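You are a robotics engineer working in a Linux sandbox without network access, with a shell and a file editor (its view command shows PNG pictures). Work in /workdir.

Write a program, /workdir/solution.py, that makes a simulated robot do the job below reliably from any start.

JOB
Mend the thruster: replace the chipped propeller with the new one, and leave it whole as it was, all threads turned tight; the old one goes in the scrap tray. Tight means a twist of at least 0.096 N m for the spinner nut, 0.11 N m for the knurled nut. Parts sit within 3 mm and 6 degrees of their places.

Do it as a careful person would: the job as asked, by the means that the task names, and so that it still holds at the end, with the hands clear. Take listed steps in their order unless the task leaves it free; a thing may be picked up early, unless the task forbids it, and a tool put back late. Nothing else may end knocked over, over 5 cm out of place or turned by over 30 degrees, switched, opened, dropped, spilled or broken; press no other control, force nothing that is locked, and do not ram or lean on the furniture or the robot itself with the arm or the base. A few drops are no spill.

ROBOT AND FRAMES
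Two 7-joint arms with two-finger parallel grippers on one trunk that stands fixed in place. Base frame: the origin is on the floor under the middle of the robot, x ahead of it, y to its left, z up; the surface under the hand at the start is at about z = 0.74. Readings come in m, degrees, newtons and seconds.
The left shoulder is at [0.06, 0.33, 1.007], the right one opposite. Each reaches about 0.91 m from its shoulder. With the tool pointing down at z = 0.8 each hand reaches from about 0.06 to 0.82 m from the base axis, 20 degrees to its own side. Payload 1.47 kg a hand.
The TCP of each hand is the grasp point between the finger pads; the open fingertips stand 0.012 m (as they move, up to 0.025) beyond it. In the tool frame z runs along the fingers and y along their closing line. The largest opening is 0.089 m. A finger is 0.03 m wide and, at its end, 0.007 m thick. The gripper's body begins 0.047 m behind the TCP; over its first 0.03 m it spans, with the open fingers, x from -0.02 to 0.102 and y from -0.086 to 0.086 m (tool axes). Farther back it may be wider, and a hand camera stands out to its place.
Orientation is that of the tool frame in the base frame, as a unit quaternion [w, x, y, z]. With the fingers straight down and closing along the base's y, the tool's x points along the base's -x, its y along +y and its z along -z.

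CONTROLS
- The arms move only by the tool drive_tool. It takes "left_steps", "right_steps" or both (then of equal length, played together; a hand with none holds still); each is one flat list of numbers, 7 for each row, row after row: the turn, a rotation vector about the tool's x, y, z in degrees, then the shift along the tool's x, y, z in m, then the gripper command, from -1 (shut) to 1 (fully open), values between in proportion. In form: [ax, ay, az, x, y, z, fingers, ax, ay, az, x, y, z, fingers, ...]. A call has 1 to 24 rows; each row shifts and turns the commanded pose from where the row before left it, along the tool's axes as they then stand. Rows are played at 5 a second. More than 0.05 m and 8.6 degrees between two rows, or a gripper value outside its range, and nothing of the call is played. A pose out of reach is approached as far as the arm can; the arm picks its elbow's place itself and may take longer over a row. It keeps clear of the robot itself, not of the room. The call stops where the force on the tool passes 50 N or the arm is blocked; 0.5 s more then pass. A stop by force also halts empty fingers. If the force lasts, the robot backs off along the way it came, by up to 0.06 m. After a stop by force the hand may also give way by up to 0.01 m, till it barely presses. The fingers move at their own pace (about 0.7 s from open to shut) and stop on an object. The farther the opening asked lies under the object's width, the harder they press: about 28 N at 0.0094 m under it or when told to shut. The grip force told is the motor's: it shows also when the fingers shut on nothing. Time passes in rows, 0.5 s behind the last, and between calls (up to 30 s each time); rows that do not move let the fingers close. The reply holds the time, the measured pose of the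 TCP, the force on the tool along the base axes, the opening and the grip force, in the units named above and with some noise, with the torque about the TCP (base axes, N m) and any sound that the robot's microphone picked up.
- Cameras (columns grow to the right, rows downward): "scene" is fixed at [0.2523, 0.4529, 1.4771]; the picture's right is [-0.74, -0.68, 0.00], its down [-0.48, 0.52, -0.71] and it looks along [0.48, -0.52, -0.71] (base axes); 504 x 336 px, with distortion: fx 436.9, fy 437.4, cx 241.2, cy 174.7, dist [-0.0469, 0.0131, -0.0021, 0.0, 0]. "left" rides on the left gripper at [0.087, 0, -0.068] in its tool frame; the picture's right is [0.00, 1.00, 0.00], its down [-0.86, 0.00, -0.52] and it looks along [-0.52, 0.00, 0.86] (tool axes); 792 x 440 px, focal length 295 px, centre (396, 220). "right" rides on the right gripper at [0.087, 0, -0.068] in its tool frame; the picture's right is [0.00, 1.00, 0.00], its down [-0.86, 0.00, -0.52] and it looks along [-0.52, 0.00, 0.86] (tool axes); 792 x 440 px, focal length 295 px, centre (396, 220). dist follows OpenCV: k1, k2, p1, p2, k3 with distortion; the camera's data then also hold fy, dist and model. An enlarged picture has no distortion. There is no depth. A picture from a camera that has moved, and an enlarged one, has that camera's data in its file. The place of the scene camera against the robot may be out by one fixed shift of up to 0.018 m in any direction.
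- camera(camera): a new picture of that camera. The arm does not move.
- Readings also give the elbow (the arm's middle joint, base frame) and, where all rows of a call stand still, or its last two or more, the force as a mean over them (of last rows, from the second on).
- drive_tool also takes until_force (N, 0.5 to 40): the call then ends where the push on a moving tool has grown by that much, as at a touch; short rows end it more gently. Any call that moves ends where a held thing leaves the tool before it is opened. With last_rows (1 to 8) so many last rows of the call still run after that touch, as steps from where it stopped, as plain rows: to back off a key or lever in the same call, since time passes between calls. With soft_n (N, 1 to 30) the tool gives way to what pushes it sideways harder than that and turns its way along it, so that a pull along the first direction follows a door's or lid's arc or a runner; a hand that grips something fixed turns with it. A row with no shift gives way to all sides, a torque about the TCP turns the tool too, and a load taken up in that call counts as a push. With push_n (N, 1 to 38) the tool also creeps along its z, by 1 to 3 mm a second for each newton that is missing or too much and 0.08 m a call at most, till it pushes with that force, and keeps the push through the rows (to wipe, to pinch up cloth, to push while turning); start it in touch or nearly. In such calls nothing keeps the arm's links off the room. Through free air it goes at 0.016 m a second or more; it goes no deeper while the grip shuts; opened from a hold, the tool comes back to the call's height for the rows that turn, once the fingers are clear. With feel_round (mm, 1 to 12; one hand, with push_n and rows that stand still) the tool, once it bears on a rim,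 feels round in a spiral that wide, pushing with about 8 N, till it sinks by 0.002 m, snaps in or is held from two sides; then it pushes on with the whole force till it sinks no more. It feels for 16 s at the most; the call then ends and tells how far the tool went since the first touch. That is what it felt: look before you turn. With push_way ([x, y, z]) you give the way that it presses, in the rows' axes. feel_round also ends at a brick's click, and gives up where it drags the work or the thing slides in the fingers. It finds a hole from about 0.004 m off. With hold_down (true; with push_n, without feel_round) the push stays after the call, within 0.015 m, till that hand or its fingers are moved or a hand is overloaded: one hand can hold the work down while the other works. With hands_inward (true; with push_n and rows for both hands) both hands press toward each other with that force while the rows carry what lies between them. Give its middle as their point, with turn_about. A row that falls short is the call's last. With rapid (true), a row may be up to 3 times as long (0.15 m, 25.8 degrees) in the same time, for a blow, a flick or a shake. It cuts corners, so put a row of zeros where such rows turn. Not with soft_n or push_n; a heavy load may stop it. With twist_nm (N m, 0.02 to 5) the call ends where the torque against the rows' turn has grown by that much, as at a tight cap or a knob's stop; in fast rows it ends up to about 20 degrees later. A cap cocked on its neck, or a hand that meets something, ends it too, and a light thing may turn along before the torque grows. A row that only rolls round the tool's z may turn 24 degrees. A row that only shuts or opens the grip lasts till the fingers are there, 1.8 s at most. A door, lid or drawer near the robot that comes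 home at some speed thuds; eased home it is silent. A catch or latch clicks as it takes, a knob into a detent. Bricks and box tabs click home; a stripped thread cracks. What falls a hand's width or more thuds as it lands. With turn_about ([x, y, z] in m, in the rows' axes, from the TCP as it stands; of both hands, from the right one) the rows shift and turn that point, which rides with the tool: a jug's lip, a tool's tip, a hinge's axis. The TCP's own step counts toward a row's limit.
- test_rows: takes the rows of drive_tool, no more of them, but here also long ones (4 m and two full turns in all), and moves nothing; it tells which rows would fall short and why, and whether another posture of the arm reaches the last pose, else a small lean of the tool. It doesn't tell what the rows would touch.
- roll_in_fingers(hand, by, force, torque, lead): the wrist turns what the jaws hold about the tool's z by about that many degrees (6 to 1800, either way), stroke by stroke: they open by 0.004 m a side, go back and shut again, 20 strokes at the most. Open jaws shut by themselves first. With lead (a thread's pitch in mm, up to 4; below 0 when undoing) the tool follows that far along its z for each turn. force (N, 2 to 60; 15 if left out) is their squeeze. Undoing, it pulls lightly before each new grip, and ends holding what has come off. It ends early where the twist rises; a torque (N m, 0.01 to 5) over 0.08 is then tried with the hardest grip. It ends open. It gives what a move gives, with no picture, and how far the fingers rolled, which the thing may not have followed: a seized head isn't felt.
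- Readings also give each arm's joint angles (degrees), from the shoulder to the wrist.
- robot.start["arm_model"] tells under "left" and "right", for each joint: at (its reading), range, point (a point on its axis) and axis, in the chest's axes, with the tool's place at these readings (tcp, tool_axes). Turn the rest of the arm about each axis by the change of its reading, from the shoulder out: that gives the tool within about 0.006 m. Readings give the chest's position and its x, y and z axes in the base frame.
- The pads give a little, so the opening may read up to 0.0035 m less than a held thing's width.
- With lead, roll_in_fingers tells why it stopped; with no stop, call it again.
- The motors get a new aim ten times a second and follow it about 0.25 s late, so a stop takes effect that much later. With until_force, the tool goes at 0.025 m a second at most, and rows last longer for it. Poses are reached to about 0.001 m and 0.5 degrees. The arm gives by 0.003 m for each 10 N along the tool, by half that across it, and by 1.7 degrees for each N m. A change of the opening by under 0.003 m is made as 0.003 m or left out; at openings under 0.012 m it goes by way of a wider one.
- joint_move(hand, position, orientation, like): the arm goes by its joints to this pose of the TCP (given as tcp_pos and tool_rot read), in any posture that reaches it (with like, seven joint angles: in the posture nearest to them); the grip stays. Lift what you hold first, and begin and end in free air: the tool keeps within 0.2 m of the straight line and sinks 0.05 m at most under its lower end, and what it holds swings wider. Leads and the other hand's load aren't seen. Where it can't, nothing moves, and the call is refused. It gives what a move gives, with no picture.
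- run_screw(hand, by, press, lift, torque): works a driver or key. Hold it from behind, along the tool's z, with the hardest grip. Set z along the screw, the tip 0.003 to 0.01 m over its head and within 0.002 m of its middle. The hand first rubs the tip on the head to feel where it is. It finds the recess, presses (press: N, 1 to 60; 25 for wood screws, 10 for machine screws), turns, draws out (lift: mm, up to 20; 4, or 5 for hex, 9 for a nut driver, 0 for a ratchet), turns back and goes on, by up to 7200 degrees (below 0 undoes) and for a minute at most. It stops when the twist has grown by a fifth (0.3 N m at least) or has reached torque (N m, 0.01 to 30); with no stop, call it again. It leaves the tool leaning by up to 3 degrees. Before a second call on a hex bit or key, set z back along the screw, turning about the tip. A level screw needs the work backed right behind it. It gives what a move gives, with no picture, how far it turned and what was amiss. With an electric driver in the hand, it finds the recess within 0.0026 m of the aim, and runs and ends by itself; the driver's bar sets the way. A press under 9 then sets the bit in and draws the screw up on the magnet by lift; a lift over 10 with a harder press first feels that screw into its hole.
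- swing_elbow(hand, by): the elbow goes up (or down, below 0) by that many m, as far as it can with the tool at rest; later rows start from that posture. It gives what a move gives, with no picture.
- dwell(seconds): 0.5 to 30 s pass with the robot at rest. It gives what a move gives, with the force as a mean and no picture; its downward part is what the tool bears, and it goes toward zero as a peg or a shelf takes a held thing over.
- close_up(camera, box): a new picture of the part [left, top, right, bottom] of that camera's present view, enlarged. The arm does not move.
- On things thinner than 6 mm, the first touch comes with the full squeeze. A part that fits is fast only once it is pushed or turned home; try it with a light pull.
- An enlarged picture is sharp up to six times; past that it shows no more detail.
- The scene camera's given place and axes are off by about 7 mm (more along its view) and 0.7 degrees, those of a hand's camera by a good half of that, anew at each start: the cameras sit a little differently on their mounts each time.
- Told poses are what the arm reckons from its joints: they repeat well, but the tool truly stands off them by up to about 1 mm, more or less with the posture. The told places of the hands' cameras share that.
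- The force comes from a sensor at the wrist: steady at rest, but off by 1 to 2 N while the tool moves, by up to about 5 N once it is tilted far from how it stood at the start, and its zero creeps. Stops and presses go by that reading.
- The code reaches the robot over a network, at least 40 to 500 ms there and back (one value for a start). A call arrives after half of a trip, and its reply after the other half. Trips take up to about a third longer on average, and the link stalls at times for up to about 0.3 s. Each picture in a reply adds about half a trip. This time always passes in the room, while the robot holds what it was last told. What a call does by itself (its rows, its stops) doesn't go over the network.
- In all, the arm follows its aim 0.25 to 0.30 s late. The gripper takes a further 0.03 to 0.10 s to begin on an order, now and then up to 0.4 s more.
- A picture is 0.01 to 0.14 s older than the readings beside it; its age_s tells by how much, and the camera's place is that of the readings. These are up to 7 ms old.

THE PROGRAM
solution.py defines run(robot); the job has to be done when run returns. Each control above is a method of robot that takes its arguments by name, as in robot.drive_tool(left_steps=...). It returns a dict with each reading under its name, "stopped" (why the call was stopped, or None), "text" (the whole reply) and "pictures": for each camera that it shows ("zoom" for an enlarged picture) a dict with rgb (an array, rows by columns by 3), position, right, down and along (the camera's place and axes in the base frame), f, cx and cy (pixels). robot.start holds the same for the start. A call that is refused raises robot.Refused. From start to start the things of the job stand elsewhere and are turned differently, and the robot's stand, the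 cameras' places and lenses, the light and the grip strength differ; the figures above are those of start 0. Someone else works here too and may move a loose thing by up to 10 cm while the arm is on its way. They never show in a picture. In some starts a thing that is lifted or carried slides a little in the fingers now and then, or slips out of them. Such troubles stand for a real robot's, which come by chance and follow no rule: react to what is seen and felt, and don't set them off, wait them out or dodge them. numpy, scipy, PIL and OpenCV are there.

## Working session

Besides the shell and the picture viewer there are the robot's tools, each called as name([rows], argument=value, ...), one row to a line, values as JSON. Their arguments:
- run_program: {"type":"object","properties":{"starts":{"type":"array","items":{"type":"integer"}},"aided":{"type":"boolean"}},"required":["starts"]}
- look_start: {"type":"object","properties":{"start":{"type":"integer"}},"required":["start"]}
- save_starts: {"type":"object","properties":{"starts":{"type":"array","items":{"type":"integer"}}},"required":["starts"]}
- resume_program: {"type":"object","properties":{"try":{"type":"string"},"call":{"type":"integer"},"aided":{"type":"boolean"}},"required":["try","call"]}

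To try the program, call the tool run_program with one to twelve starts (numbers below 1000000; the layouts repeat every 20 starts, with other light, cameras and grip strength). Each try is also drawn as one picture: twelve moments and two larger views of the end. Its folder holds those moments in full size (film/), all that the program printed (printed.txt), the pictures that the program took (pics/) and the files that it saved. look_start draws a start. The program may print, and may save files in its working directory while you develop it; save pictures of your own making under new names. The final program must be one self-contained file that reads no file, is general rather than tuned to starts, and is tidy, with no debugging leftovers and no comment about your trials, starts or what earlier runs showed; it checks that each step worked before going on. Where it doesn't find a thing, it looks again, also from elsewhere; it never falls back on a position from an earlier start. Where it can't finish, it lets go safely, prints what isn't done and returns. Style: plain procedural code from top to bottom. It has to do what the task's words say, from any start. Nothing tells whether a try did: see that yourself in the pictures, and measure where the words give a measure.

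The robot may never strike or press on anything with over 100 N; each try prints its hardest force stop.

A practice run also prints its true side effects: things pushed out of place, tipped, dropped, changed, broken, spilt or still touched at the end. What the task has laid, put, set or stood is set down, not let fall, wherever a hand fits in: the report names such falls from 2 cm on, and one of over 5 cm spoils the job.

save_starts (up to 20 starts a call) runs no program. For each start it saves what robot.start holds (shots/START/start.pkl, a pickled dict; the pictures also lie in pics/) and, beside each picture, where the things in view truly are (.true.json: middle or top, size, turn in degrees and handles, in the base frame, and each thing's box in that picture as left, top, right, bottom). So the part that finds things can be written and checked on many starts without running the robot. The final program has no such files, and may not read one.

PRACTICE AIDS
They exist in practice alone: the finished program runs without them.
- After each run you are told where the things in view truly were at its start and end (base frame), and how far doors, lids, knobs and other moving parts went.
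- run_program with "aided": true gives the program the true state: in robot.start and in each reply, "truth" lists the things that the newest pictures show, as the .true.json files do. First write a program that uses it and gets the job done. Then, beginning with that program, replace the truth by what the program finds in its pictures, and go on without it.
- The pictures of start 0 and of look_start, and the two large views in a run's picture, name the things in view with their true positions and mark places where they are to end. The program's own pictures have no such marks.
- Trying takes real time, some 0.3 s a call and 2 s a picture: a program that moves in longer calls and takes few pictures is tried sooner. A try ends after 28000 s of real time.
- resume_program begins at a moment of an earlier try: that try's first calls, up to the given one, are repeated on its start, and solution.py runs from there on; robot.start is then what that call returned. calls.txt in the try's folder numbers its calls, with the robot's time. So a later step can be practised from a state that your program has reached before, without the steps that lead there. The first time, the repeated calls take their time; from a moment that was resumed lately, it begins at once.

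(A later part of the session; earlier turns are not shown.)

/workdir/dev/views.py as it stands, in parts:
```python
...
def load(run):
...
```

run_program(starts=[69,70,71,72,73,74,75,76,77,78,79,80])

```text
start 69: the program ran to its end; ended at 1856 s after 971 calls; force stops 0; side effects: none; picture: runs/022_start69/film.png
truly, at the start (base frame, m): new propeller middle [0.547, 0.128, 0.753], turned -123.0 degrees; propeller nozzle middle [0.485, -0.02, 0.808], turned -90.0 degrees; spinner nut middle [0.485, -0.02, 0.834], turned -90.0 degrees; knurled nut middle [0.485, 0.026, 0.836], turned -90.0 degrees; knurled nut middle [0.485, -0.066, 0.836], turned -90.0 degrees; chipped propeller middle [0.485, -0.02, 0.809], turned -90.0 degrees; scrap top [0.529, -0.146, 0.744], turned -153.0 degrees; scrap tray middle [0.529, -0.146, 0.755], turned -153.0 degrees; cell tester middle [0.441, -0.362, 0.772], turned -76.0 degrees; grease pot middle [0.373, -0.362, 0.763], turned -83.0 degrees; receiver battery middle [0.509, -0.362, 0.768], turned -104.0 degrees; shaft oiler middle [0.305, -0.362, 0.781], turned -97.0 degrees; spares case middle [0.577, -0.362, 0.763], turned -90.0 degrees; green plug middle [0.361, 0.331, 0.746], turned -179.0 degrees; blue plug middle [0.481, 0.341, 0.746], turned -179.0 degrees; yellow plug middle [0.301, 0.398, 0.747], turned -179.0 degrees
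truly, at the end (base frame, m): new propeller middle [0.485, -0.02, 0.809], turned 180.0 degrees; propeller nozzle middle [0.485, -0.019, 0.808], turned -90.0 degrees; spinner nut middle [0.485, -0.02, 0.834], turned -82.0 degrees; knurled nut middle [0.485, 0.026, 0.836], turned 2.0 degrees; knurled nut middle [0.485, -0.066, 0.836], turned 13.0 degrees; chipped propeller middle [0.53, -0.147, 0.757], turned -90.0 degrees; scrap top [0.529, -0.146, 0.744], turned -153.0 degrees; shaft oiler middle [0.305, -0.362, 0.781], turned -97.0 degrees; grease pot middle [0.373, -0.362, 0.763], turned -83.0 degrees; yellow plug middle [0.301, 0.398, 0.747], turned -179.0 degrees; cell tester middle [0.441, -0.362, 0.772], turned -76.0 degrees; green plug middle [0.361, 0.331, 0.746], turned -179.0 degrees; red plug middle [0.419, 0.488, 0.747], turned -1.0 degrees; receiver battery middle [0.509, -0.362, 0.768], turned -104.0 degrees; blue plug middle [0.481, 0.341, 0.746], turned -179.0 degrees; pond caddy middle [0.395, -0.562, 0.755], turned -90.0 degrees
The thruster is mended. The spinner nut is turned to 0.23 N m, the knurled nuts to 0.22 and 0.25 N m.

start 70: the program ran to its end; ended at 1342 s after 758 calls; force stops 0; side effects: none; picture: runs/022_start70/film.png
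truly, at the start (base frame, m): new propeller middle [0.519, 0.064, 0.753], turned -71.0 degrees; propeller nozzle middle [0.585, -0.02, 0.808], turned -90.0 degrees; spinner nut middle [0.585, -0.02, 0.834], turned -90.0 degrees; knurled nut middle [0.585, 0.026, 0.836], turned -90.0 degrees; knurled nut middle [0.585, -0.066, 0.836], turned -90.0 degrees; chipped propeller middle [0.585, -0.02, 0.809], turned -90.0 degrees; scrap top [0.649, -0.142, 0.744], turned 16.0 degrees; shaft oiler middle [0.405, -0.362, 0.781], turned -97.0 degrees; grease pot middle [0.473, -0.362, 0.763], turned -83.0 degrees; cell tester middle [0.541, -0.362, 0.772], turned -76.0 degrees; receiver battery middle [0.609, -0.362, 0.768], turned -104.0 degrees; scrap tray middle [0.649, -0.142, 0.755], turned 16.0 degrees; green plug middle [0.461, 0.331, 0.746], turned -179.0 degrees; spares case middle [0.677, -0.362, 0.763], turned -90.0 degrees; yellow plug middle [0.401, 0.398, 0.747], turned -179.0 degrees; blue plug middle [0.581, 0.341, 0.746], turned -179.0 degrees
truly, at the end (base frame, m): new propeller middle [0.585, -0.02, 0.809], turned 178.0 degrees; propeller nozzle middle [0.585, -0.02, 0.808], turned -90.0 degrees; spinner nut middle [0.585, -0.02, 0.834], turned 54.0 degrees; knurled nut middle [0.585, 0.026, 0.836], turned 15.0 degrees; knurled nut middle [0.585, -0.066, 0.836], turned 23.0 degrees; chipped propeller middle [0.647, -0.14, 0.757], turned -154.0 degrees; scrap top [0.649, -0.142, 0.744], turned 16.0 degrees; shaft oiler middle [0.405, -0.362, 0.781], turned -97.0 degrees; yellow plug middle [0.401, 0.398, 0.747], turned -179.0 degrees; grease pot middle [0.473, -0.362, 0.763], turned -83.0 degrees; green plug middle [0.461, 0.331, 0.746], turned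 -179.0 degrees; cell tester middle [0.541, -0.362, 0.772], turned -76.0 degrees; red plug middle [0.519, 0.488, 0.747], turned -1.0 degrees; pond caddy middle [0.495, -0.562, 0.755], turned -90.0 degrees; blue plug middle [0.581, 0.341, 0.746], turned -179.0 degrees; receiver battery middle [0.609, -0.362, 0.768], turned -104.0 degrees
The thruster is mended. The spinner nut is turned to 0.25 N m, the knurled nuts to 0.25 and 0.23 N m.

start 71: the program ran to its end; ended at 1735 s after 882 calls; force stops 0; side effects: none; picture: runs/022_start71/film.png
truly, at the start (base frame, m): new propeller middle [0.539, 0.148, 0.754], turned -107.0 degrees; propeller nozzle middle [0.485, 0.08, 0.808], turned -90.0 degrees; spinner nut middle [0.485, 0.08, 0.834], turned -90.0 degrees; knurled nut middle [0.485, 0.126, 0.836], turned -90.0 degrees; knurled nut middle [0.485, 0.034, 0.836], turned -90.0 degrees; chipped propeller middle [0.485, 0.08, 0.809], turned -90.0 degrees; scrap top [0.505, -0.09, 0.744], turned -90.0 degrees; cell tester middle [0.441, -0.262, 0.772], turned -76.0 degrees; receiver battery middle [0.509, -0.262, 0.768], turned -104.0 degrees; grease pot middle [0.373, -0.262, 0.763], turned -83.0 degrees; scrap tray middle [0.505, -0.09, 0.755], turned -90.0 degrees; shaft oiler middle [0.305, -0.262, 0.781], turned -97.0 degrees; spares case middle [0.577, -0.262, 0.763], turned -90.0 degrees; blue plug middle [0.481, 0.441, 0.746], turned -179.0 degrees; green plug middle [0.361, 0.431, 0.746], turned -179.0 degrees; leaflet middle [0.737, 0.136, 0.873], turned -75.0 degrees
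truly, at the end (base frame, m): new propeller middle [0.485, 0.08, 0.809], turned -179.0 degrees; propeller nozzle middle [0.485, 0.08, 0.808], turned -90.0 degrees; spinner nut middle [0.485, 0.08, 0.834], turned 49.0 degrees; knurled nut middle [0.485, 0.126, 0.836], turned 18.0 degrees; knurled nut middle [0.485, 0.034, 0.836], turned 3.0 degrees; chipped propeller middle [0.505, -0.088, 0.757], turned -133.0 degrees; scrap top [0.505, -0.09, 0.744], turned -90.0 degrees; green plug middle [0.361, 0.431, 0.746], turned -179.0 degrees; shaft oiler middle [0.305, -0.262, 0.781], turned -97.0 degrees; pond caddy middle [0.395, -0.462, 0.755], turned -90.0 degrees; yellow plug middle [0.301, 0.498, 0.747], turned -179.0 degrees; grease pot middle [0.373, -0.262, 0.763], turned -83.0 degrees; cell tester middle [0.441, -0.262, 0.772], turned -76.0 degrees; blue plug middle [0.481, 0.441, 0.746], turned -179.0 degrees; red plug middle [0.419, 0.588, 0.747], turned -1.0 degrees; spares case middle [0.577, -0.262, 0.763], turned -90.0 degrees
The thruster is mended. The spinner nut is turned to 0.20 N m, the knurled nuts to 0.22 and 0.20 N m.

start 72: the program ran to its end; ended at 1615 s after 868 calls; force stops 0; side effects: none; picture: runs/022_start72/film.png
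truly, at the start (base frame, m): new propeller middle [0.465, 0.041, 0.753], turned 106.0 degrees; propeller nozzle middle [0.535, 0.03, 0.808], turned -90.0 degrees; spinner nut middle [0.535, 0.03, 0.834], turned -90.0 degrees; knurled nut middle [0.535, 0.076, 0.836], turned -90.0 degrees; knurled nut middle [0.535, -0.016, 0.836], turned -90.0 degrees; chipped propeller middle [0.535, 0.03, 0.809], turned -90.0 degrees; scrap top [0.511, -0.111, 0.744], turned 7.0 degrees; shaft oiler middle [0.355, -0.312, 0.781], turned -97.0 degrees; grease pot middle [0.423, -0.312, 0.763], turned -83.0 degrees; cell tester middle [0.491, -0.312, 0.772], turned -76.0 degrees; scrap tray middle [0.511, -0.111, 0.755], turned 7.0 degrees; receiver battery middle [0.559, -0.312, 0.768], turned -104.0 degrees; green plug middle [0.411, 0.381, 0.746], turned -179.0 degrees; spares case middle [0.627, -0.312, 0.763], turned -90.0 degrees; blue plug middle [0.531, 0.391, 0.746], turned -179.0 degrees; yellow plug middle [0.351, 0.448, 0.747], turned -179.0 degrees
truly, at the end (base frame, m): new propeller middle [0.535, 0.031, 0.809], turned 179.0 degrees; propeller nozzle middle [0.535, 0.03, 0.808], turned -90.0 degrees; spinner nut middle [0.535, 0.03, 0.834], turned 34.0 degrees; knurled nut middle [0.535, 0.076, 0.836], turned 10.0 degrees; knurled nut middle [0.535, -0.016, 0.836], turned 29.0 degrees; chipped propeller middle [0.511, -0.111, 0.757], turned -132.0 degrees; scrap top [0.511, -0.111, 0.744], turned 7.0 degrees; shaft oiler middle [0.355, -0.312, 0.781], turned -97.0 degrees; yellow plug middle [0.351, 0.448, 0.747], turned -179.0 degrees; grease pot middle [0.423, -0.312, 0.763], turned -83.0 degrees; green plug middle [0.411, 0.381, 0.746], turned -179.0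 degrees; cell tester middle [0.491, -0.312, 0.772], turned -76.0 degrees; pond caddy middle [0.445, -0.512, 0.755], turned -90.0 degrees; red plug middle [0.469, 0.538, 0.747], turned -1.0 degrees; blue plug middle [0.531, 0.391, 0.746], turned -179.0 degrees; receiver battery middle [0.559, -0.312, 0.768], turned -104.0 degrees
The thruster is mended. The spinner nut is turned to 0.23 N m, the knurled nuts to 0.23 and 0.22 N m.

start 73: the program ran to its end; ended at 1547 s after 826 calls; force stops 0; side effects: none; picture: runs/022_start73/film.png
truly, at the start (base frame, m): new propeller middle [0.573, 0.227, 0.753], turned -163.0 degrees; propeller nozzle middle [0.485, 0.03, 0.808], turned -90.0 degrees; spinner nut middle [0.485, 0.03, 0.834], turned -90.0 degrees; knurled nut middle [0.485, 0.076, 0.836], turned -90.0 degrees; knurled nut middle [0.485, -0.016, 0.836], turned -90.0 degrees; chipped propeller middle [0.485, 0.03, 0.809], turned -90.0 degrees; scrap top [0.394, -0.058, 0.744], turned -159.0 degrees; scrap tray middle [0.394, -0.058, 0.755], turned -159.0 degrees; cell tester middle [0.441, -0.312, 0.772], turned -76.0 degrees; shaft oiler middle [0.305, -0.312, 0.781], turned -97.0 degrees; grease pot middle [0.373, -0.312, 0.763], turned -83.0 degrees; receiver battery middle [0.509, -0.312, 0.768], turned -104.0 degrees; green plug middle [0.361, 0.381, 0.746], turned -179.0 degrees
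truly, at the end (base frame, m): new propeller middle [0.485, 0.03, 0.809], turned -179.0 degrees; propeller nozzle middle [0.486, 0.031, 0.808], turned -90.0 degrees; spinner nut middle [0.485, 0.03, 0.834], turned 72.0 degrees; knurled nut middle [0.485, 0.076, 0.836], turned -10.0 degrees; knurled nut middle [0.485, -0.016, 0.836], turned 32.0 degrees; chipped propeller middle [0.394, -0.057, 0.757], turned -58.0 degrees; scrap top [0.394, -0.058, 0.744], turned -159.0 degrees; shaft oiler middle [0.305, -0.312, 0.781], turned -97.0 degrees; grease pot middle [0.373, -0.312, 0.763], turned -83.0 degrees; cell tester middle [0.441, -0.312, 0.772], turned -76.0 degrees; pond caddy middle [0.395, -0.512, 0.755], turned -90.0 degrees; receiver battery middle [0.509, -0.312, 0.768], turned -104.0 degrees; spares case middle [0.577, -0.312, 0.763], turned -90.0 degrees
The thruster is mended. The spinner nut is turned to 0.20 N m, the knurled nuts to 0.22 and 0.30 N m.

start 74: the program ran to its end; ended at 1595 s after 937 calls; force stops 0; side effects: none; picture: runs/022_start74/film.png
truly, at the start (base frame, m): new propeller middle [0.564, 0.042, 0.753], turned -29.0 degrees; propeller nozzle middle [0.535, -0.07, 0.808], turned -90.0 degrees; spinner nut middle [0.535, -0.07, 0.834], turned -90.0 degrees; knurled nut middle [0.535, -0.024, 0.836], turned -90.0 degrees; knurled nut middle [0.535, -0.116, 0.836], turned -90.0 degrees; chipped propeller middle [0.535, -0.07, 0.809], turned -90.0 degrees; scrap top [0.555, -0.24, 0.744], turned -90.0 degrees; cell tester middle [0.491, -0.412, 0.772], turned -76.0 degrees; grease pot middle [0.423, -0.412, 0.763], turned -83.0 degrees; shaft oiler middle [0.355, -0.412, 0.781], turned -97.0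 degrees; receiver battery middle [0.559, -0.412, 0.768], turned -104.0 degrees; scrap tray middle [0.555, -0.24, 0.755], turned -90.0 degrees; spares case middle [0.627, -0.412, 0.763], turned -90.0 degrees; green plug middle [0.411, 0.281, 0.746], turned -179.0 degrees; yellow plug middle [0.351, 0.348, 0.747], turned -179.0 degrees; blue plug middle [0.531, 0.291, 0.746], turned -179.0 degrees
truly, at the end (base frame, m): new propeller middle [0.535, -0.07, 0.809], turned -90.0 degrees; propeller nozzle middle [0.536, -0.07, 0.808], turned -90.0 degrees; spinner nut middle [0.535, -0.07, 0.834], turned -107.0 degrees; knurled nut middle [0.535, -0.024, 0.836], turned 19.0 degrees; knurled nut middle [0.535, -0.116, 0.836], turned 18.0 degrees; chipped propeller middle [0.556, -0.239, 0.757], turned -144.0 degrees; scrap top [0.555, -0.24, 0.744], turned -90.0 degrees; shaft oiler middle [0.355, -0.412, 0.781], turned -97.0 degrees; grease pot middle [0.423, -0.412, 0.763], turned -83.0 degrees; yellow plug middle [0.351, 0.348, 0.747], turned -179.0 degrees; cell tester middle [0.491, -0.412, 0.772], turned -76.0 degrees; red plug middle [0.469, 0.438, 0.747], turned -1.0 degrees; green plug middle [0.411, 0.281, 0.746], turned -179.0 degrees; receiver battery middle [0.559, -0.412, 0.768], turned -104.0 degrees; blue plug middle [0.531, 0.291, 0.746], turned -179.0 degrees; pond caddy middle [0.445, -0.612, 0.755], turned -90.0 degrees
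The thruster is mended. The spinner nut is turned to 0.24 N m, the knurled nuts to 0.20 and 0.28 N m.

start 75: the program ran to its end; ended at 1296 s after 773 calls; force stops 0; side effects: none; picture: runs/022_start75/film.png
truly, at the start (base frame, m): new propeller middle [0.457, -0.148, 0.753], turned -142.0 degrees; propeller nozzle middle [0.535, -0.12, 0.808], turned -90.0 degrees; spinner nut middle [0.535, -0.12, 0.834], turned -90.0 degrees; knurled nut middle [0.535, -0.074, 0.836], turned -90.0 degrees; knurled nut middle [0.535, -0.166, 0.836], turned -90.0 degrees; chipped propeller middle [0.535, -0.12, 0.809], turned -90.0 degrees; scrap top [0.53, -0.251, 0.744], turned -173.0 degrees; shaft oiler middle [0.355, -0.462, 0.781], turned -97.0 degrees; grease pot middle [0.423, -0.463, 0.763], turned -83.0 degrees; cell tester middle [0.491, -0.463, 0.772], turned -76.0 degrees; receiver battery middle [0.559, -0.463, 0.768], turned -104.0 degrees; green plug middle [0.411, 0.231, 0.746], turned -179.0 degrees; scrap tray middle [0.53, -0.251, 0.755], turned -173.0 degrees; spares case middle [0.627, -0.462, 0.763], turned -90.0 degrees; blue plug middle [0.531, 0.241, 0.746], turned -179.0 degrees; yellow plug middle [0.351, 0.298, 0.747], turned -179.0 degrees
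truly, at the end (base frame, m): new propeller middle [0.535, -0.12, 0.809], turned 90.0 degrees; propeller nozzle middle [0.536, -0.12, 0.808], turned -90.0 degrees; spinner nut middle [0.535, -0.12, 0.834], turned 0.0 degrees; knurled nut middle [0.535, -0.074, 0.836], turned 25.0 degrees; knurled nut middle [0.535, -0.166, 0.836], turned 14.0 degrees; chipped propeller middle [0.532, -0.252, 0.757], turned 167.0 degrees; scrap top [0.53, -0.251, 0.744], turned -173.0 degrees; shaft oiler middle [0.355, -0.462, 0.781], turned -97.0 degrees; grease pot middle [0.423, -0.463, 0.763], turned -83.0 degrees; yellow plug middle [0.351, 0.298, 0.747], turned -179.0 degrees; red plug middle [0.469, 0.388, 0.747], turned -1.0 degrees; green plug middle [0.411, 0.231, 0.746], turned -179.0 degrees; scrap tray middle [0.53, -0.251, 0.755], turned -173.0 degrees; blue plug middle [0.531, 0.241, 0.746], turned -179.0 degrees; pond caddy middle [0.445, -0.662, 0.755], turned -90.0 degrees; spares case middle [0.627, -0.462, 0.763], turned -90.0 degrees
The thruster is mended. The spinner nut is turned to 0.23 N m, the knurled nuts to 0.20 and 0.22 N m.

start 76: the program ran to its end; ended at 1487 s after 821 calls; force stops 0; side effects: none; picture: runs/022_start76/film.png
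truly, at the start (base frame, m): new propeller middle [0.642, 0.006, 0.753], turned 89.0 degrees; propeller nozzle middle [0.535, -0.07, 0.808], turned -90.0 degrees; spinner nut middle [0.535, -0.07, 0.834], turned -90.0 degrees; knurled nut middle [0.535, -0.024, 0.836], turned -90.0 degrees; knurled nut middle [0.535, -0.116, 0.836], turned -90.0 degrees; chipped propeller middle [0.535, -0.07, 0.809], turned -90.0 degrees; scrap top [0.487, -0.189, 0.744], turned 149.0 degrees; scrap tray middle [0.487, -0.189, 0.755], turned 149.0 degrees; grease pot middle [0.423, -0.412, 0.763], turned -83.0 degrees; shaft oiler middle [0.355, -0.412, 0.781], turned -97.0 degrees; cell tester middle [0.491, -0.412, 0.772], turned -76.0 degrees; receiver battery middle [0.559, -0.412, 0.768], turned -104.0 degrees; spares case middle [0.627, -0.412, 0.763], turned -90.0 degrees; green plug middle [0.411, 0.281, 0.746], turned -179.0 degrees; yellow plug middle [0.351, 0.348, 0.747], turned -179.0 degrees; blue plug middle [0.531, 0.291, 0.746], turned -179.0 degrees
truly, at the end (base frame, m): new propeller middle [0.535, -0.069, 0.809], turned 93.0 degrees; propeller nozzle middle [0.536, -0.07, 0.808], turned -90.0 degrees; spinner nut middle [0.535, -0.07, 0.834], turned 49.0 degrees; knurled nut middle [0.535, -0.024, 0.836], turned 20.0 degrees; knurled nut middle [0.535, -0.116, 0.836], turned 15.0 degrees; chipped propeller middle [0.487, -0.189, 0.757], turned -146.0 degrees; scrap top [0.487, -0.189, 0.744], turned 149.0 degrees; shaft oiler middle [0.355, -0.412, 0.781], turned -97.0 degrees; grease pot middle [0.423, -0.412, 0.763], turned -83.0 degrees; yellow plug middle [0.351, 0.348, 0.747], turned -179.0 degrees; cell tester middle [0.491, -0.412, 0.772],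 turned -76.0 degrees; red plug middle [0.469, 0.438, 0.747], turned -1.0 degrees; green plug middle [0.411, 0.281, 0.746], turned -179.0 degrees; receiver battery middle [0.559, -0.412, 0.768], turned -104.0 degrees; blue plug middle [0.531, 0.291, 0.746], turned -179.0 degrees; pond caddy middle [0.445, -0.612, 0.755], turned -90.0 degrees
The thruster is mended. The spinner nut is turned to 0.22 N m, the knurled nuts to 0.21 and 0.23 N m.

start 77: the program ran to its end; ended at 1488 s after 760 calls; force stops 0; side effects: none; picture: runs/022_start77/film.png
truly, at the start (base frame, m): new propeller middle [0.572, -0.042, 0.753], turned 69.0 degrees; propeller nozzle middle [0.485, -0.12, 0.808], turned -90.0 degrees; spinner nut middle [0.485, -0.12, 0.834], turned -90.0 degrees; knurled nut middle [0.485, -0.074, 0.836], turned -90.0 degrees; knurled nut middle [0.485, -0.166, 0.836], turned -90.0 degrees; chipped propeller middle [0.485, -0.12, 0.809], turned -90.0 degrees; scrap top [0.444, -0.243, 0.744], turned -98.0 degrees; green plug middle [0.361, 0.231, 0.746], turned -179.0 degrees; scrap tray middle [0.444, -0.243, 0.755], turned -98.0 degrees; blue plug middle [0.481, 0.241, 0.746], turned -179.0 degrees; yellow plug middle [0.301, 0.298, 0.747], turned -179.0 degrees; cell tester middle [0.441, -0.462, 0.772], turned -76.0 degrees; grease pot middle [0.373, -0.462, 0.763], turned -83.0 degrees; shaft oiler middle [0.305, -0.462, 0.781], turned -97.0 degrees; receiver battery middle [0.509, -0.462, 0.768], turned -104.0 degrees
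truly, at the end (base frame, m): new propeller middle [0.485, -0.12, 0.809], turned 89.0 degrees; propeller nozzle middle [0.486, -0.12, 0.808], turned -90.0 degrees; spinner nut middle [0.485, -0.12, 0.834], turned -12.0 degrees; knurled nut middle [0.485, -0.074, 0.836], turned 27.0 degrees; knurled nut middle [0.485, -0.166, 0.836], turned 14.0 degrees; chipped propeller middle [0.444, -0.242, 0.757], turned -40.0 degrees; scrap top [0.444, -0.243, 0.744], turned -98.0 degrees; shaft oiler middle [0.305, -0.462, 0.781], turned -97.0 degrees; grease pot middle [0.373, -0.462, 0.763], turned -83.0 degrees; cell tester middle [0.441, -0.462, 0.772], turned -76.0 degrees; red plug middle [0.419, 0.388, 0.747], turned -1.0 degrees; yellow plug middle [0.301, 0.298, 0.747], turned -179.0 degrees; receiver battery middle [0.509, -0.462, 0.768], turned -104.0 degrees; green plug middle [0.361, 0.231, 0.746], turned -179.0 degrees; scrap tray middle [0.444, -0.243, 0.755], turned -98.0 degrees; blue plug middle [0.481, 0.241, 0.746], turned -179.0 degrees
The thruster is mended. The spinner nut is turned to 0.20 N m, the knurled nuts to 0.22 and 0.21 N m.

start 78: the program ran to its end; ended at 1524 s after 820 calls; force stops 0; side effects: none; picture: runs/022_start78/film.png
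truly, at the start (base frame, m): new propeller middle [0.603, -0.126, 0.753], turned 81.0 degrees; propeller nozzle middle [0.485, -0.07, 0.808], turned -90.0 degrees; spinner nut middle [0.485, -0.07, 0.834], turned -90.0 degrees; knurled nut middle [0.485, -0.024, 0.836], turned -90.0 degrees; knurled nut middle [0.485, -0.116, 0.836], turned -90.0 degrees; chipped propeller middle [0.485, -0.07, 0.809], turned -90.0 degrees; scrap top [0.47, -0.2, 0.744], turned 9.0 degrees; cell tester middle [0.441, -0.412, 0.772], turned -76.0 degrees; scrap tray middle [0.47, -0.2, 0.755], turned 9.0 degrees; receiver battery middle [0.509, -0.412, 0.768], turned -104.0 degrees; grease pot middle [0.373, -0.412, 0.763], turned -83.0 degrees; shaft oiler middle [0.305, -0.412, 0.781], turned -97.0 degrees; spares case middle [0.577, -0.412, 0.763], turned -90.0 degrees; green plug middle [0.361, 0.281, 0.746], turned -179.0 degrees; blue plug middle [0.481, 0.291, 0.746], turned -179.0 degrees; yellow plug middle [0.301, 0.348, 0.747], turned -179.0 degrees
truly, at the end (base frame, m): new propeller middle [0.485, -0.07, 0.809], turned 90.0 degrees; propeller nozzle middle [0.486, -0.07, 0.808], turned -90.0 degrees; spinner nut middle [0.485, -0.07, 0.834], turned -7.0 degrees; knurled nut middle [0.485, -0.024, 0.836], turned 17.0 degrees; knurled nut middle [0.485, -0.116, 0.836], turned 22.0 degrees; chipped propeller middle [0.469, -0.198, 0.757], turned 146.0 degrees; scrap top [0.47, -0.2, 0.744], turned 9.0 degrees; shaft oiler middle [0.305, -0.412, 0.781], turned -97.0 degrees; grease pot middle [0.373, -0.412, 0.763], turned -83.0 degrees; cell tester middle [0.441, -0.412, 0.772], turned -76.0 degrees; yellow plug middle [0.301, 0.348, 0.747], turned -179.0 degrees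; red plug middle [0.419, 0.438, 0.747], turned -1.0 degrees; green plug middle [0.361, 0.281, 0.746], turned -179.0 degrees; receiver battery middle [0.509, -0.412, 0.768], turned -104.0 degrees; blue plug middle [0.481, 0.291, 0.746], turned -179.0 degrees; pond caddy middle [0.395, -0.612, 0.755], turned -90.0 degrees
The thruster is mended. The spinner nut is turned to 0.27 N m, the knurled nuts to 0.22 and 0.22 N m.

start 79: the program ran to its end; ended at 1477 s after 891 calls; force stops 0; side effects: none; picture: runs/022_start79/film.png
truly, at the start (base frame, m): new propeller middle [0.707, 0.196, 0.753], turned -74.0 degrees; propeller nozzle middle [0.585, -0.02, 0.808], turned -90.0 degrees; spinner nut middle [0.585, -0.02, 0.834], turned -90.0 degrees; knurled nut middle [0.585, 0.026, 0.836], turned -90.0 degrees; knurled nut middle [0.585, -0.066, 0.836], turned -90.0 degrees; chipped propeller middle [0.585, -0.02, 0.809], turned -90.0 degrees; scrap top [0.605, -0.19, 0.744], turned -90.0 degrees; shaft oiler middle [0.405, -0.362, 0.781], turned -97.0 degrees; scrap tray middle [0.605, -0.19, 0.755], turned -90.0 degrees; grease pot middle [0.473, -0.362, 0.763], turned -83.0 degrees; cell tester middle [0.541, -0.362, 0.772], turned -76.0 degrees; receiver battery middle [0.609, -0.362, 0.768], turned -104.0 degrees; green plug middle [0.461, 0.331, 0.746], turned -179.0 degrees; spares case middle [0.677, -0.362, 0.763], turned -90.0 degrees; yellow plug middle [0.401, 0.398, 0.747], turned -179.0 degrees
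truly, at the end (base frame, m): new propeller middle [0.585, -0.02, 0.809], turned -93.0 degrees; propeller nozzle middle [0.585, -0.021, 0.808], turned -90.0 degrees; spinner nut middle [0.585, -0.02, 0.834], turned 51.0 degrees; knurled nut middle [0.585, 0.026, 0.836], turned 16.0 degrees; knurled nut middle [0.585, -0.066, 0.836], turned 20.0 degrees; chipped propeller middle [0.603, -0.191, 0.757], turned -145.0 degrees; scrap top [0.605, -0.19, 0.744], turned -90.0 degrees; shaft oiler middle [0.405, -0.362, 0.781], turned -97.0 degrees; yellow plug middle [0.401, 0.398, 0.747], turned -179.0 degrees; grease pot middle [0.473, -0.362, 0.763], turned -83.0 degrees; green plug middle [0.461, 0.331, 0.746], turned -179.0 degrees; cell tester middle [0.541, -0.362, 0.772], turned -76.0 degrees; red plug middle [0.519, 0.488, 0.747], turned -1.0 degrees; pond caddy middle [0.495, -0.562, 0.755], turned -90.0 degrees; blue plug middle [0.581, 0.341, 0.746], turned -179.0 degrees; receiver battery middle [0.609, -0.362, 0.768], turned -104.0 degrees
The thruster is mended. The spinner nut is turned to 0.20 N m, the knurled nuts to 0.20 and 0.20 N m.

start 80: the program ran to its end; ended at 1796 s after 843 calls; force stops 0; side effects: none; picture: runs/022_start80/film.png
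truly, at the start (base frame, m): new propeller middle [0.664, 0.131, 0.753], turned -85.0 degrees; propeller nozzle middle [0.535, 0.03, 0.808], turned -90.0 degrees; spinner nut middle [0.535, 0.03, 0.834], turned -90.0 degrees; knurled nut middle [0.535, 0.076, 0.836], turned -90.0 degrees; knurled nut middle [0.535, -0.016, 0.836], turned -90.0 degrees; chipped propeller middle [0.535, 0.03, 0.809], turned -90.0 degrees; scrap top [0.547, -0.093, 0.744], turned -176.0 degrees; green plug middle [0.411, 0.381, 0.746], turned -179.0 degrees; shaft oiler middle [0.355, -0.312, 0.781], turned -97.0 degrees; scrap tray middle [0.547, -0.093, 0.755], turned -176.0 degrees; grease pot middle [0.423, -0.312, 0.763], turned -83.0 degrees; cell tester middle [0.491, -0.312, 0.772], turned -76.0 degrees; blue plug middle [0.531, 0.391, 0.746], turned -179.0 degrees; yellow plug middle [0.351, 0.448, 0.747], turned -179.0 degrees; receiver battery middle [0.559, -0.312, 0.768], turned -104.0 degrees; spares case middle [0.627, -0.312, 0.763], turned -90.0 degrees
truly, at the end (base frame, m): new propeller middle [0.535, 0.03, 0.809], turned -89.0 degrees; propeller nozzle middle [0.536, 0.03, 0.808], turned -90.0 degrees; spinner nut middle [0.535, 0.03, 0.834], turned 32.0 degrees; knurled nut middle [0.535, 0.076, 0.836], turned 12.0 degrees; knurled nut middle [0.535, -0.016, 0.836], turned 28.0 degrees; chipped propeller middle [0.547, -0.093, 0.757], turned 168.0 degrees; scrap top [0.547, -0.093, 0.744], turned -176.0 degrees; shaft oiler middle [0.355, -0.312, 0.781], turned -97.0 degrees; yellow plug middle [0.351, 0.448, 0.747], turned -179.0 degrees; grease pot middle [0.423, -0.312, 0.763], turned -83.0 degrees; green plug middle [0.411, 0.381, 0.746], turned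 -179.0 degrees; cell tester middle [0.491, -0.312, 0.772], turned -76.0 degrees; pond caddy middle [0.445, -0.512, 0.755], turned -90.0 degrees; red plug middle [0.469, 0.538, 0.747], turned -1.0 degrees; blue plug middle [0.531, 0.391, 0.746], turned -179.0 degrees; receiver battery middle [0.559, -0.312, 0.768], turned -104.0 degrees
The thruster is mended. The spinner nut is turned to 0.20 N m, the knurled nuts to 0.22 and 0.21 N m.
```

```bash
cd /workdir; ls runs/022_start69 | head; cat runs/022_start69/printed.txt; ls runs/022_start69/pics | head -5; ls runs/022_start69/film; for r in runs/022_*; do echo $r $(ls $r/pics/*.png | wc -l) $(wc -l < $r/calls.txt) $(awk '{print $4}' $r/calls.txt | sort | uniq -c | tr '\n' ' '); done; sed -n 100,112p runs/022_start69/calls.txt
```

```text
calls.txt
film
film.png
pics
printed.txt
solution.py
The thruster is mended. The spinner nut is turned to 0.23 N m, the knurled nuts to 0.22 and 0.25 N m.
000_left.json
000_left.png
000_right.json
000_right.png
000_scene.json
00_0s.png
01_53s.png
02_103s.png
03_167s.png
04_279s.png
05_437s.png
06_670s.png
07_828s.png
08_1038s.png
09_1276s.png
10_1581s.png
11_1856s.png
runs/022_start69 136 971 16 camera 117 close_up 677 drive_tool 154 dwell 7 joint_move
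runs/022_start70 91 758 16 camera 72 close_up 563 drive_tool 105 dwell 2 joint_move
runs/022_start71 108 882 16 camera 89 close_up 636 drive_tool 136 dwell 5 joint_move
runs/022_start72 110 868 16 camera 91 close_up 629 drive_tool 130 dwell 2 joint_move
runs/022_start73 100 826 16 camera 81 close_up 608 drive_tool 114 dwell 7 joint_move
runs/022_start74 101 937 16 camera 82 close_up 709 drive_tool 123 dwell 7 joint_move
runs/022_start75 92 773 16 camera 73 close_up 573 drive_tool 107 dwell 4 joint_move
runs/022_start76 98 821 16 camera 79 close_up 607 drive_tool 113 dwell 6 joint_move
runs/022_start77 90 760 16 camera 71 close_up 565 drive_tool 103 dwell 5 joint_move
runs/022_start78 102 820 16 camera 83 close_up 598 drive_tool 116 dwell 7 joint_move
runs/022_start79 123 891 16 camera 104 close_up 632 drive_tool 136 dwell 3 joint_move
runs/022_start80 110 843 16 camera 91 close_up 607 drive_tool 125 dwell 4 joint_move
100 148.9 s drive_tool
101 149.9 s drive_tool
102 151.1 s dwell
103 151.4 s close_up
104 153.1 s drive_tool
105 154.1 s drive_tool
106 155.3 s dwell
107 155.6 s camera
108 157.9 s drive_tool
109 159.2 s dwell
110 159.4 s camera
111 161.5 s drive_tool
112 162.8 s dwell
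```

View /workdir/runs/022_start69/film.png

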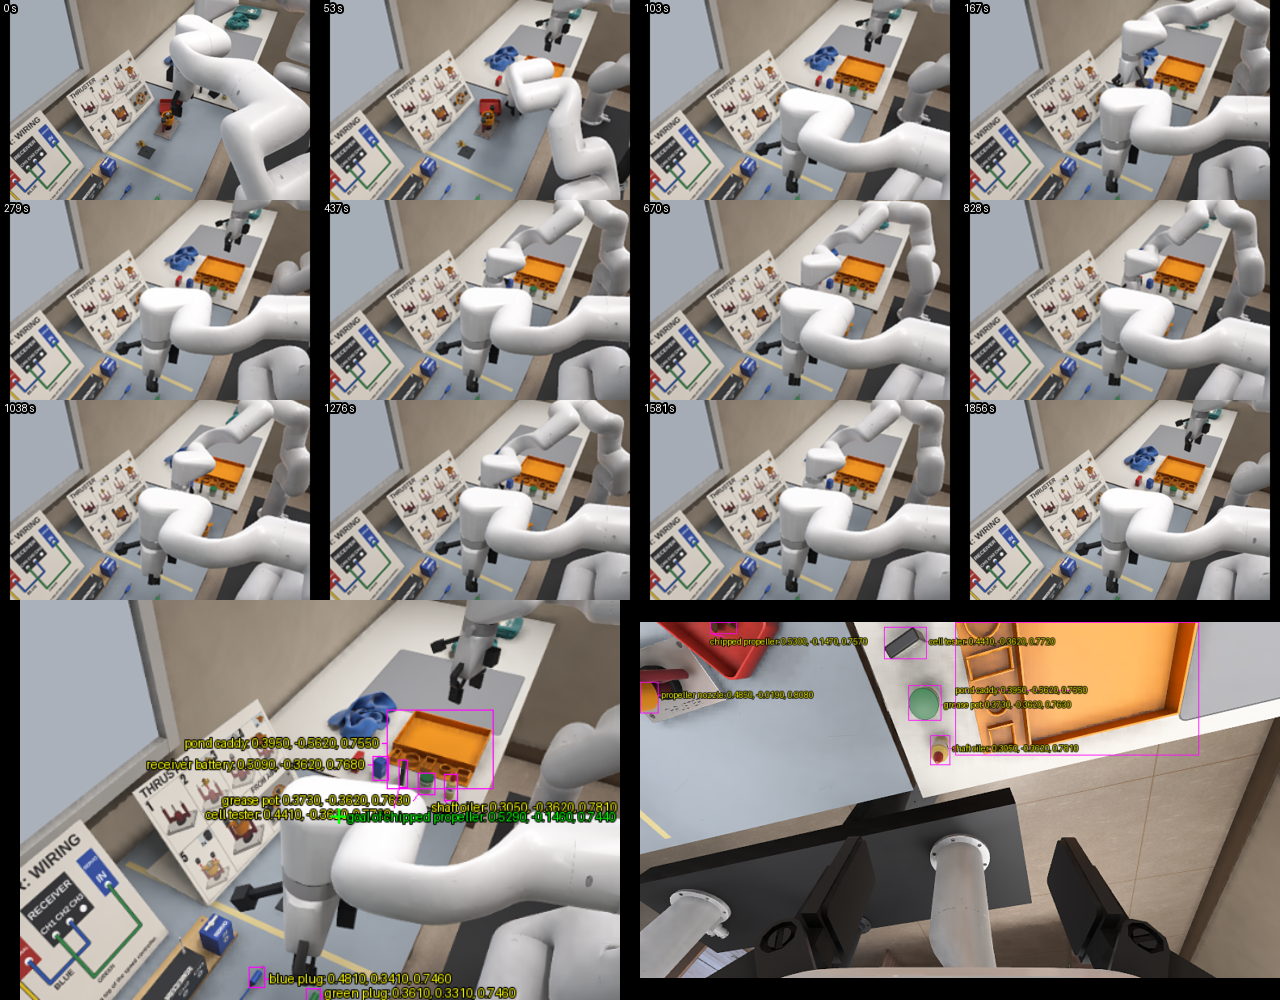

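```bash
cd /workdir && ls runs/022_start69/pics | tail -8; cat runs/022_start69/pics/$(ls runs/022_start69/pics | grep json | tail -1); echo; python3 - <<'E'
import glob,cv2,numpy as np
tiles=[]
for r in sorted(glob.glob('runs/022_*')):
    P=sorted(glob.glob(r+'/pics/*.png'))
    cam=[p for p in P if 'zoom' not in p and 'scene' not in p]
    im=cv2.imread(cam[-2])
    im=cv2.resize(im[0:300,126:666],(450,250),interpolation=cv2.INTER_AREA)
    cv2.putText(im,r[-2:],(5,22),0,0.8,(0,255,255),2); tiles.append(im)
cv2.imwrite('/tmp/end_sheet.png',np.vstack([np.hstack(tiles[i:i+3]) for i in range(0,12,3)]))
E
```

```text
919_zoom.json
919_zoom.png
922_zoom.json
922_zoom.png
933_zoom.json
933_zoom.png
940_zoom.json
940_zoom.png
{"position": [0.555, -0.0228, 0.9441], "right": [-0.5835, -0.8121, 0.0], "down": [-0.6992, 0.5025, 0.5085], "along": [-0.413, 0.2967, -0.8611], "f": 1170.9, "cx": 354.4, "cy": -59.5, "age_s": 0.091}
```

View /tmp/end_sheet.png

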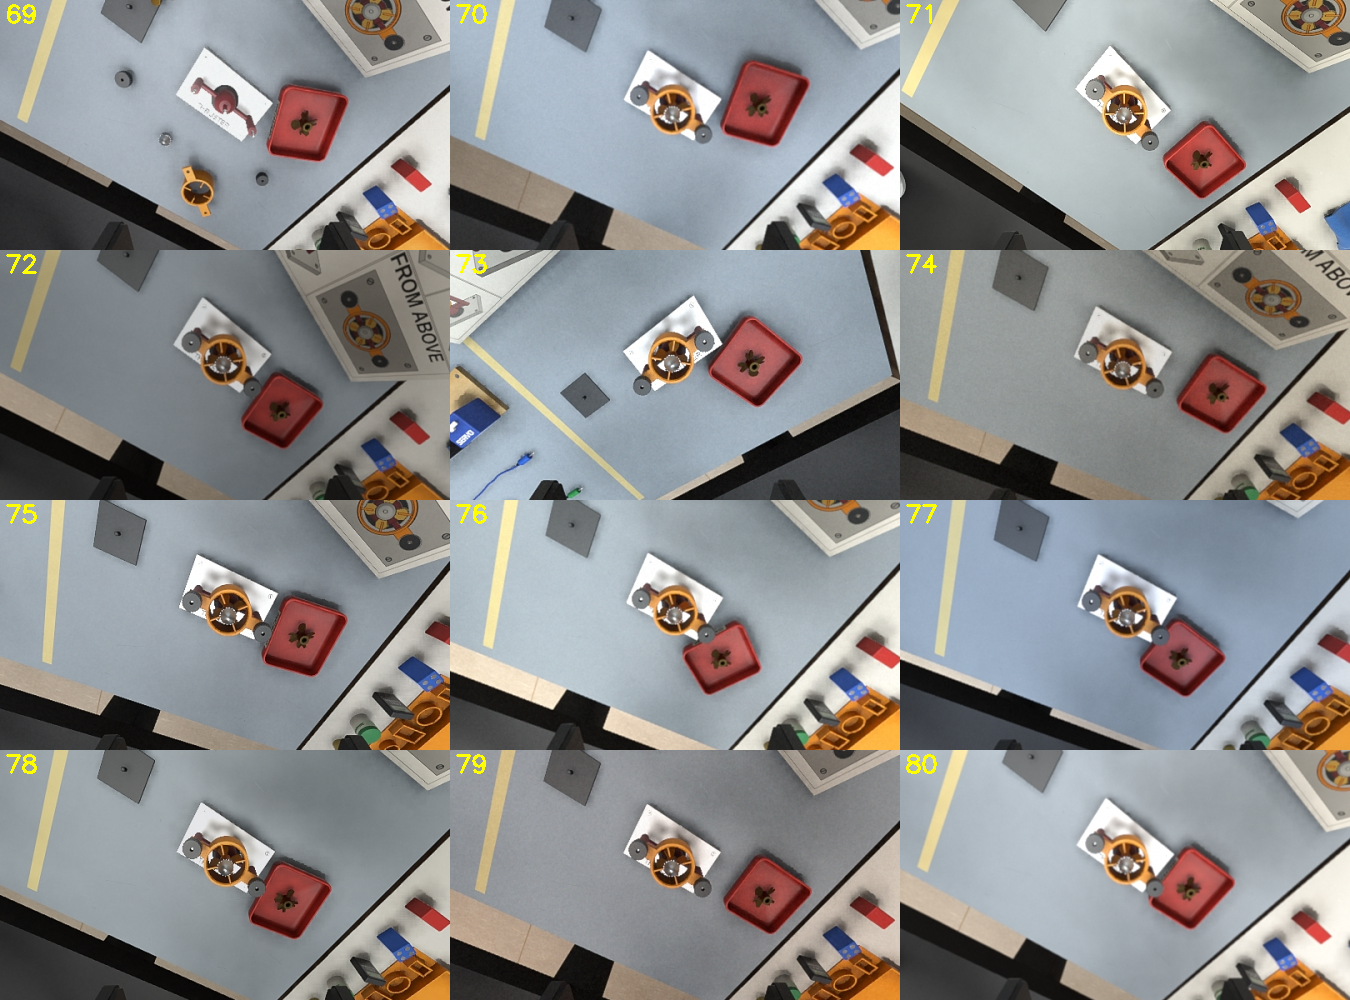

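```bash
cd /workdir && grep -E 'camera' runs/022_start69/calls.txt | tr '\n' ';'; echo; ls runs/022_start69/pics | grep png | grep -v zoom | tr '\n' ' '; echo; tail -45 runs/022_start69/calls.txt | grep -v drive | tr '\n' ';'; echo;  ls runs/022_start69/pics | grep png | tail -14 | tr '\n' ' '; echo; ls runs/022_start70/pics | grep png | grep -v zoom | tr '\n' ' '; grep -E 'camera' runs/022_start70/calls.txt | tr '\n' ';'
```

```text
9 16.6 s camera;17 31.1 s camera;20 34.7 s camera;23 38.5 s camera;107 155.6 s camera;110 159.4 s camera;113 163.0 s camera;424 774.9 s camera;427 778.5 s camera;430 782.1 s camera;460 842.5 s camera;463 846.1 s camera;466 849.9 s camera;951 1815.7 s camera;955 1820.5 s camera;958 1824.1 s camera;
000_left.png 000_right.png 000_scene.png 011_right.png 022_left.png 025_left.png 029_left.png 1017_right.png 1021_right.png 1024_right.png 129_right.png 133_right.png 136_right.png 474_right.png 477_right.png 480_right.png 512_right.png 515_right.png 518_right.png 
938 1787.2 s dwell;939 1787.4 s close_up;941 1790.8 s dwell;942 1791.1 s close_up;944 1794.7 s dwell;945 1794.9 s close_up;950 1815.5 s dwell;951 1815.7 s camera;954 1820.3 s dwell;955 1820.5 s camera;957 1823.9 s dwell;958 1824.1 s camera;962 1832.1 s dwell;963 1832.3 s close_up;965 1835.7 s dwell;966 1835.9 s close_up;968 1839.3 s dwell;969 1839.5 s close_up;
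808_zoom.png 811_zoom.png 816_zoom.png 819_zoom.png 822_zoom.png 831_zoom.png 904_zoom.png 907_zoom.png 910_zoom.png 916_zoom.png 919_zoom.png 922_zoom.png 933_zoom.png 940_zoom.png 
000_left.png 000_right.png 000_scene.png 009_right.png 019_left.png 023_left.png 026_left.png 126_right.png 129_right.png 133_right.png 372_right.png 376_right.png 379_right.png 410_right.png 413_right.png 417_right.png 802_right.png 805_right.png 808_right.png 7 12.4 s camera;15 28.5 s camera;18 31.9 s camera;21 35.0 s camera;103 140.6 s camera;106 143.7 s camera;109 147.1 s camera;326 555.4 s camera;329 558.5 s camera;332 561.8 s camera;362 615.8 s camera;365 618.9 s camera;368 622.1 s camera;739 1307.2 s camera;742 1310.3 s camera;745 1313.5 s camera;
```

```bash
cd /workdir && cat > dev/looks.py <<'E'
import glob,cv2,numpy as np,json,sys,os
def looks(r):
    P=sorted((p for p in glob.glob(r+'/pics/*.png') if not os.path.basename(p).startswith('000_')),key=lambda p:int(os.path.basename(p).split('_')[0]))
    C=[l.split() for l in open(r+'/calls.txt')]; C=[(int(c[0]),float(c[1]),c[3]) for c in C if c[3] in('camera','close_up')]
    assert len(P)==len(C)
    J=[json.load(open(p[:-3]+'json')) for p in P]
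    G=[];i=0
    while i<len(P):
        if i+2<len(P) and C[i+2][0]-C[i][0]<=10 and np.ptp([J[k]['position'][2] for k in(i,i+1,i+2)])<0.002 and np.linalg.norm(np.subtract(J[i]['position'],J[i+1]['position']))>0.1 and np.linalg.norm(np.subtract(J[i+2]['position'],J[i+1]['position']))>0.1:
            G.append(('3',C[i][1],P[i+1],C[i][2])); i+=3
        else: G.append(('1',C[i][1],P[i],C[i][2])); i+=1
    k=[n for n,g in enumerate(G) if g[3]=='camera' and g[0]=='3'][1]
    return G[k+1:]
rows=[]
for s in sys.argv[1:]:
    T=[]
    for kind,t,p,c in looks('runs/022_start'+s):
        im=cv2.imread(p); h,w=im.shape[:2]; im=cv2.resize(im[:,w//2-h//2-20:w//2+h//2+20],(110,100),interpolation=cv2.INTER_AREA)
        cv2.putText(im,'%d%s'%(t,'h' if kind=='1' else ''),(2,12),0,0.42,(0,255,255),1); T.append(im)
    lab=np.zeros((100,110,3),np.uint8); cv2.putText(lab,s,(20,60),0,1.3,(255,255,255),2); T=[lab]+T
    T+=[lab*0]*(-len(T)%14)
    rows+=[np.hstack(T[i:i+14]) for i in range(0,len(T),14)]
cv2.imwrite('/tmp/looks_%s.png'%sys.argv[1],np.vstack(rows))
E
python3 dev/looks.py 69 70 71 72; python3 dev/looks.py 73 74 75 76;  python3 dev/looks.py 77 78 79 80
```

```text
(no output)
```

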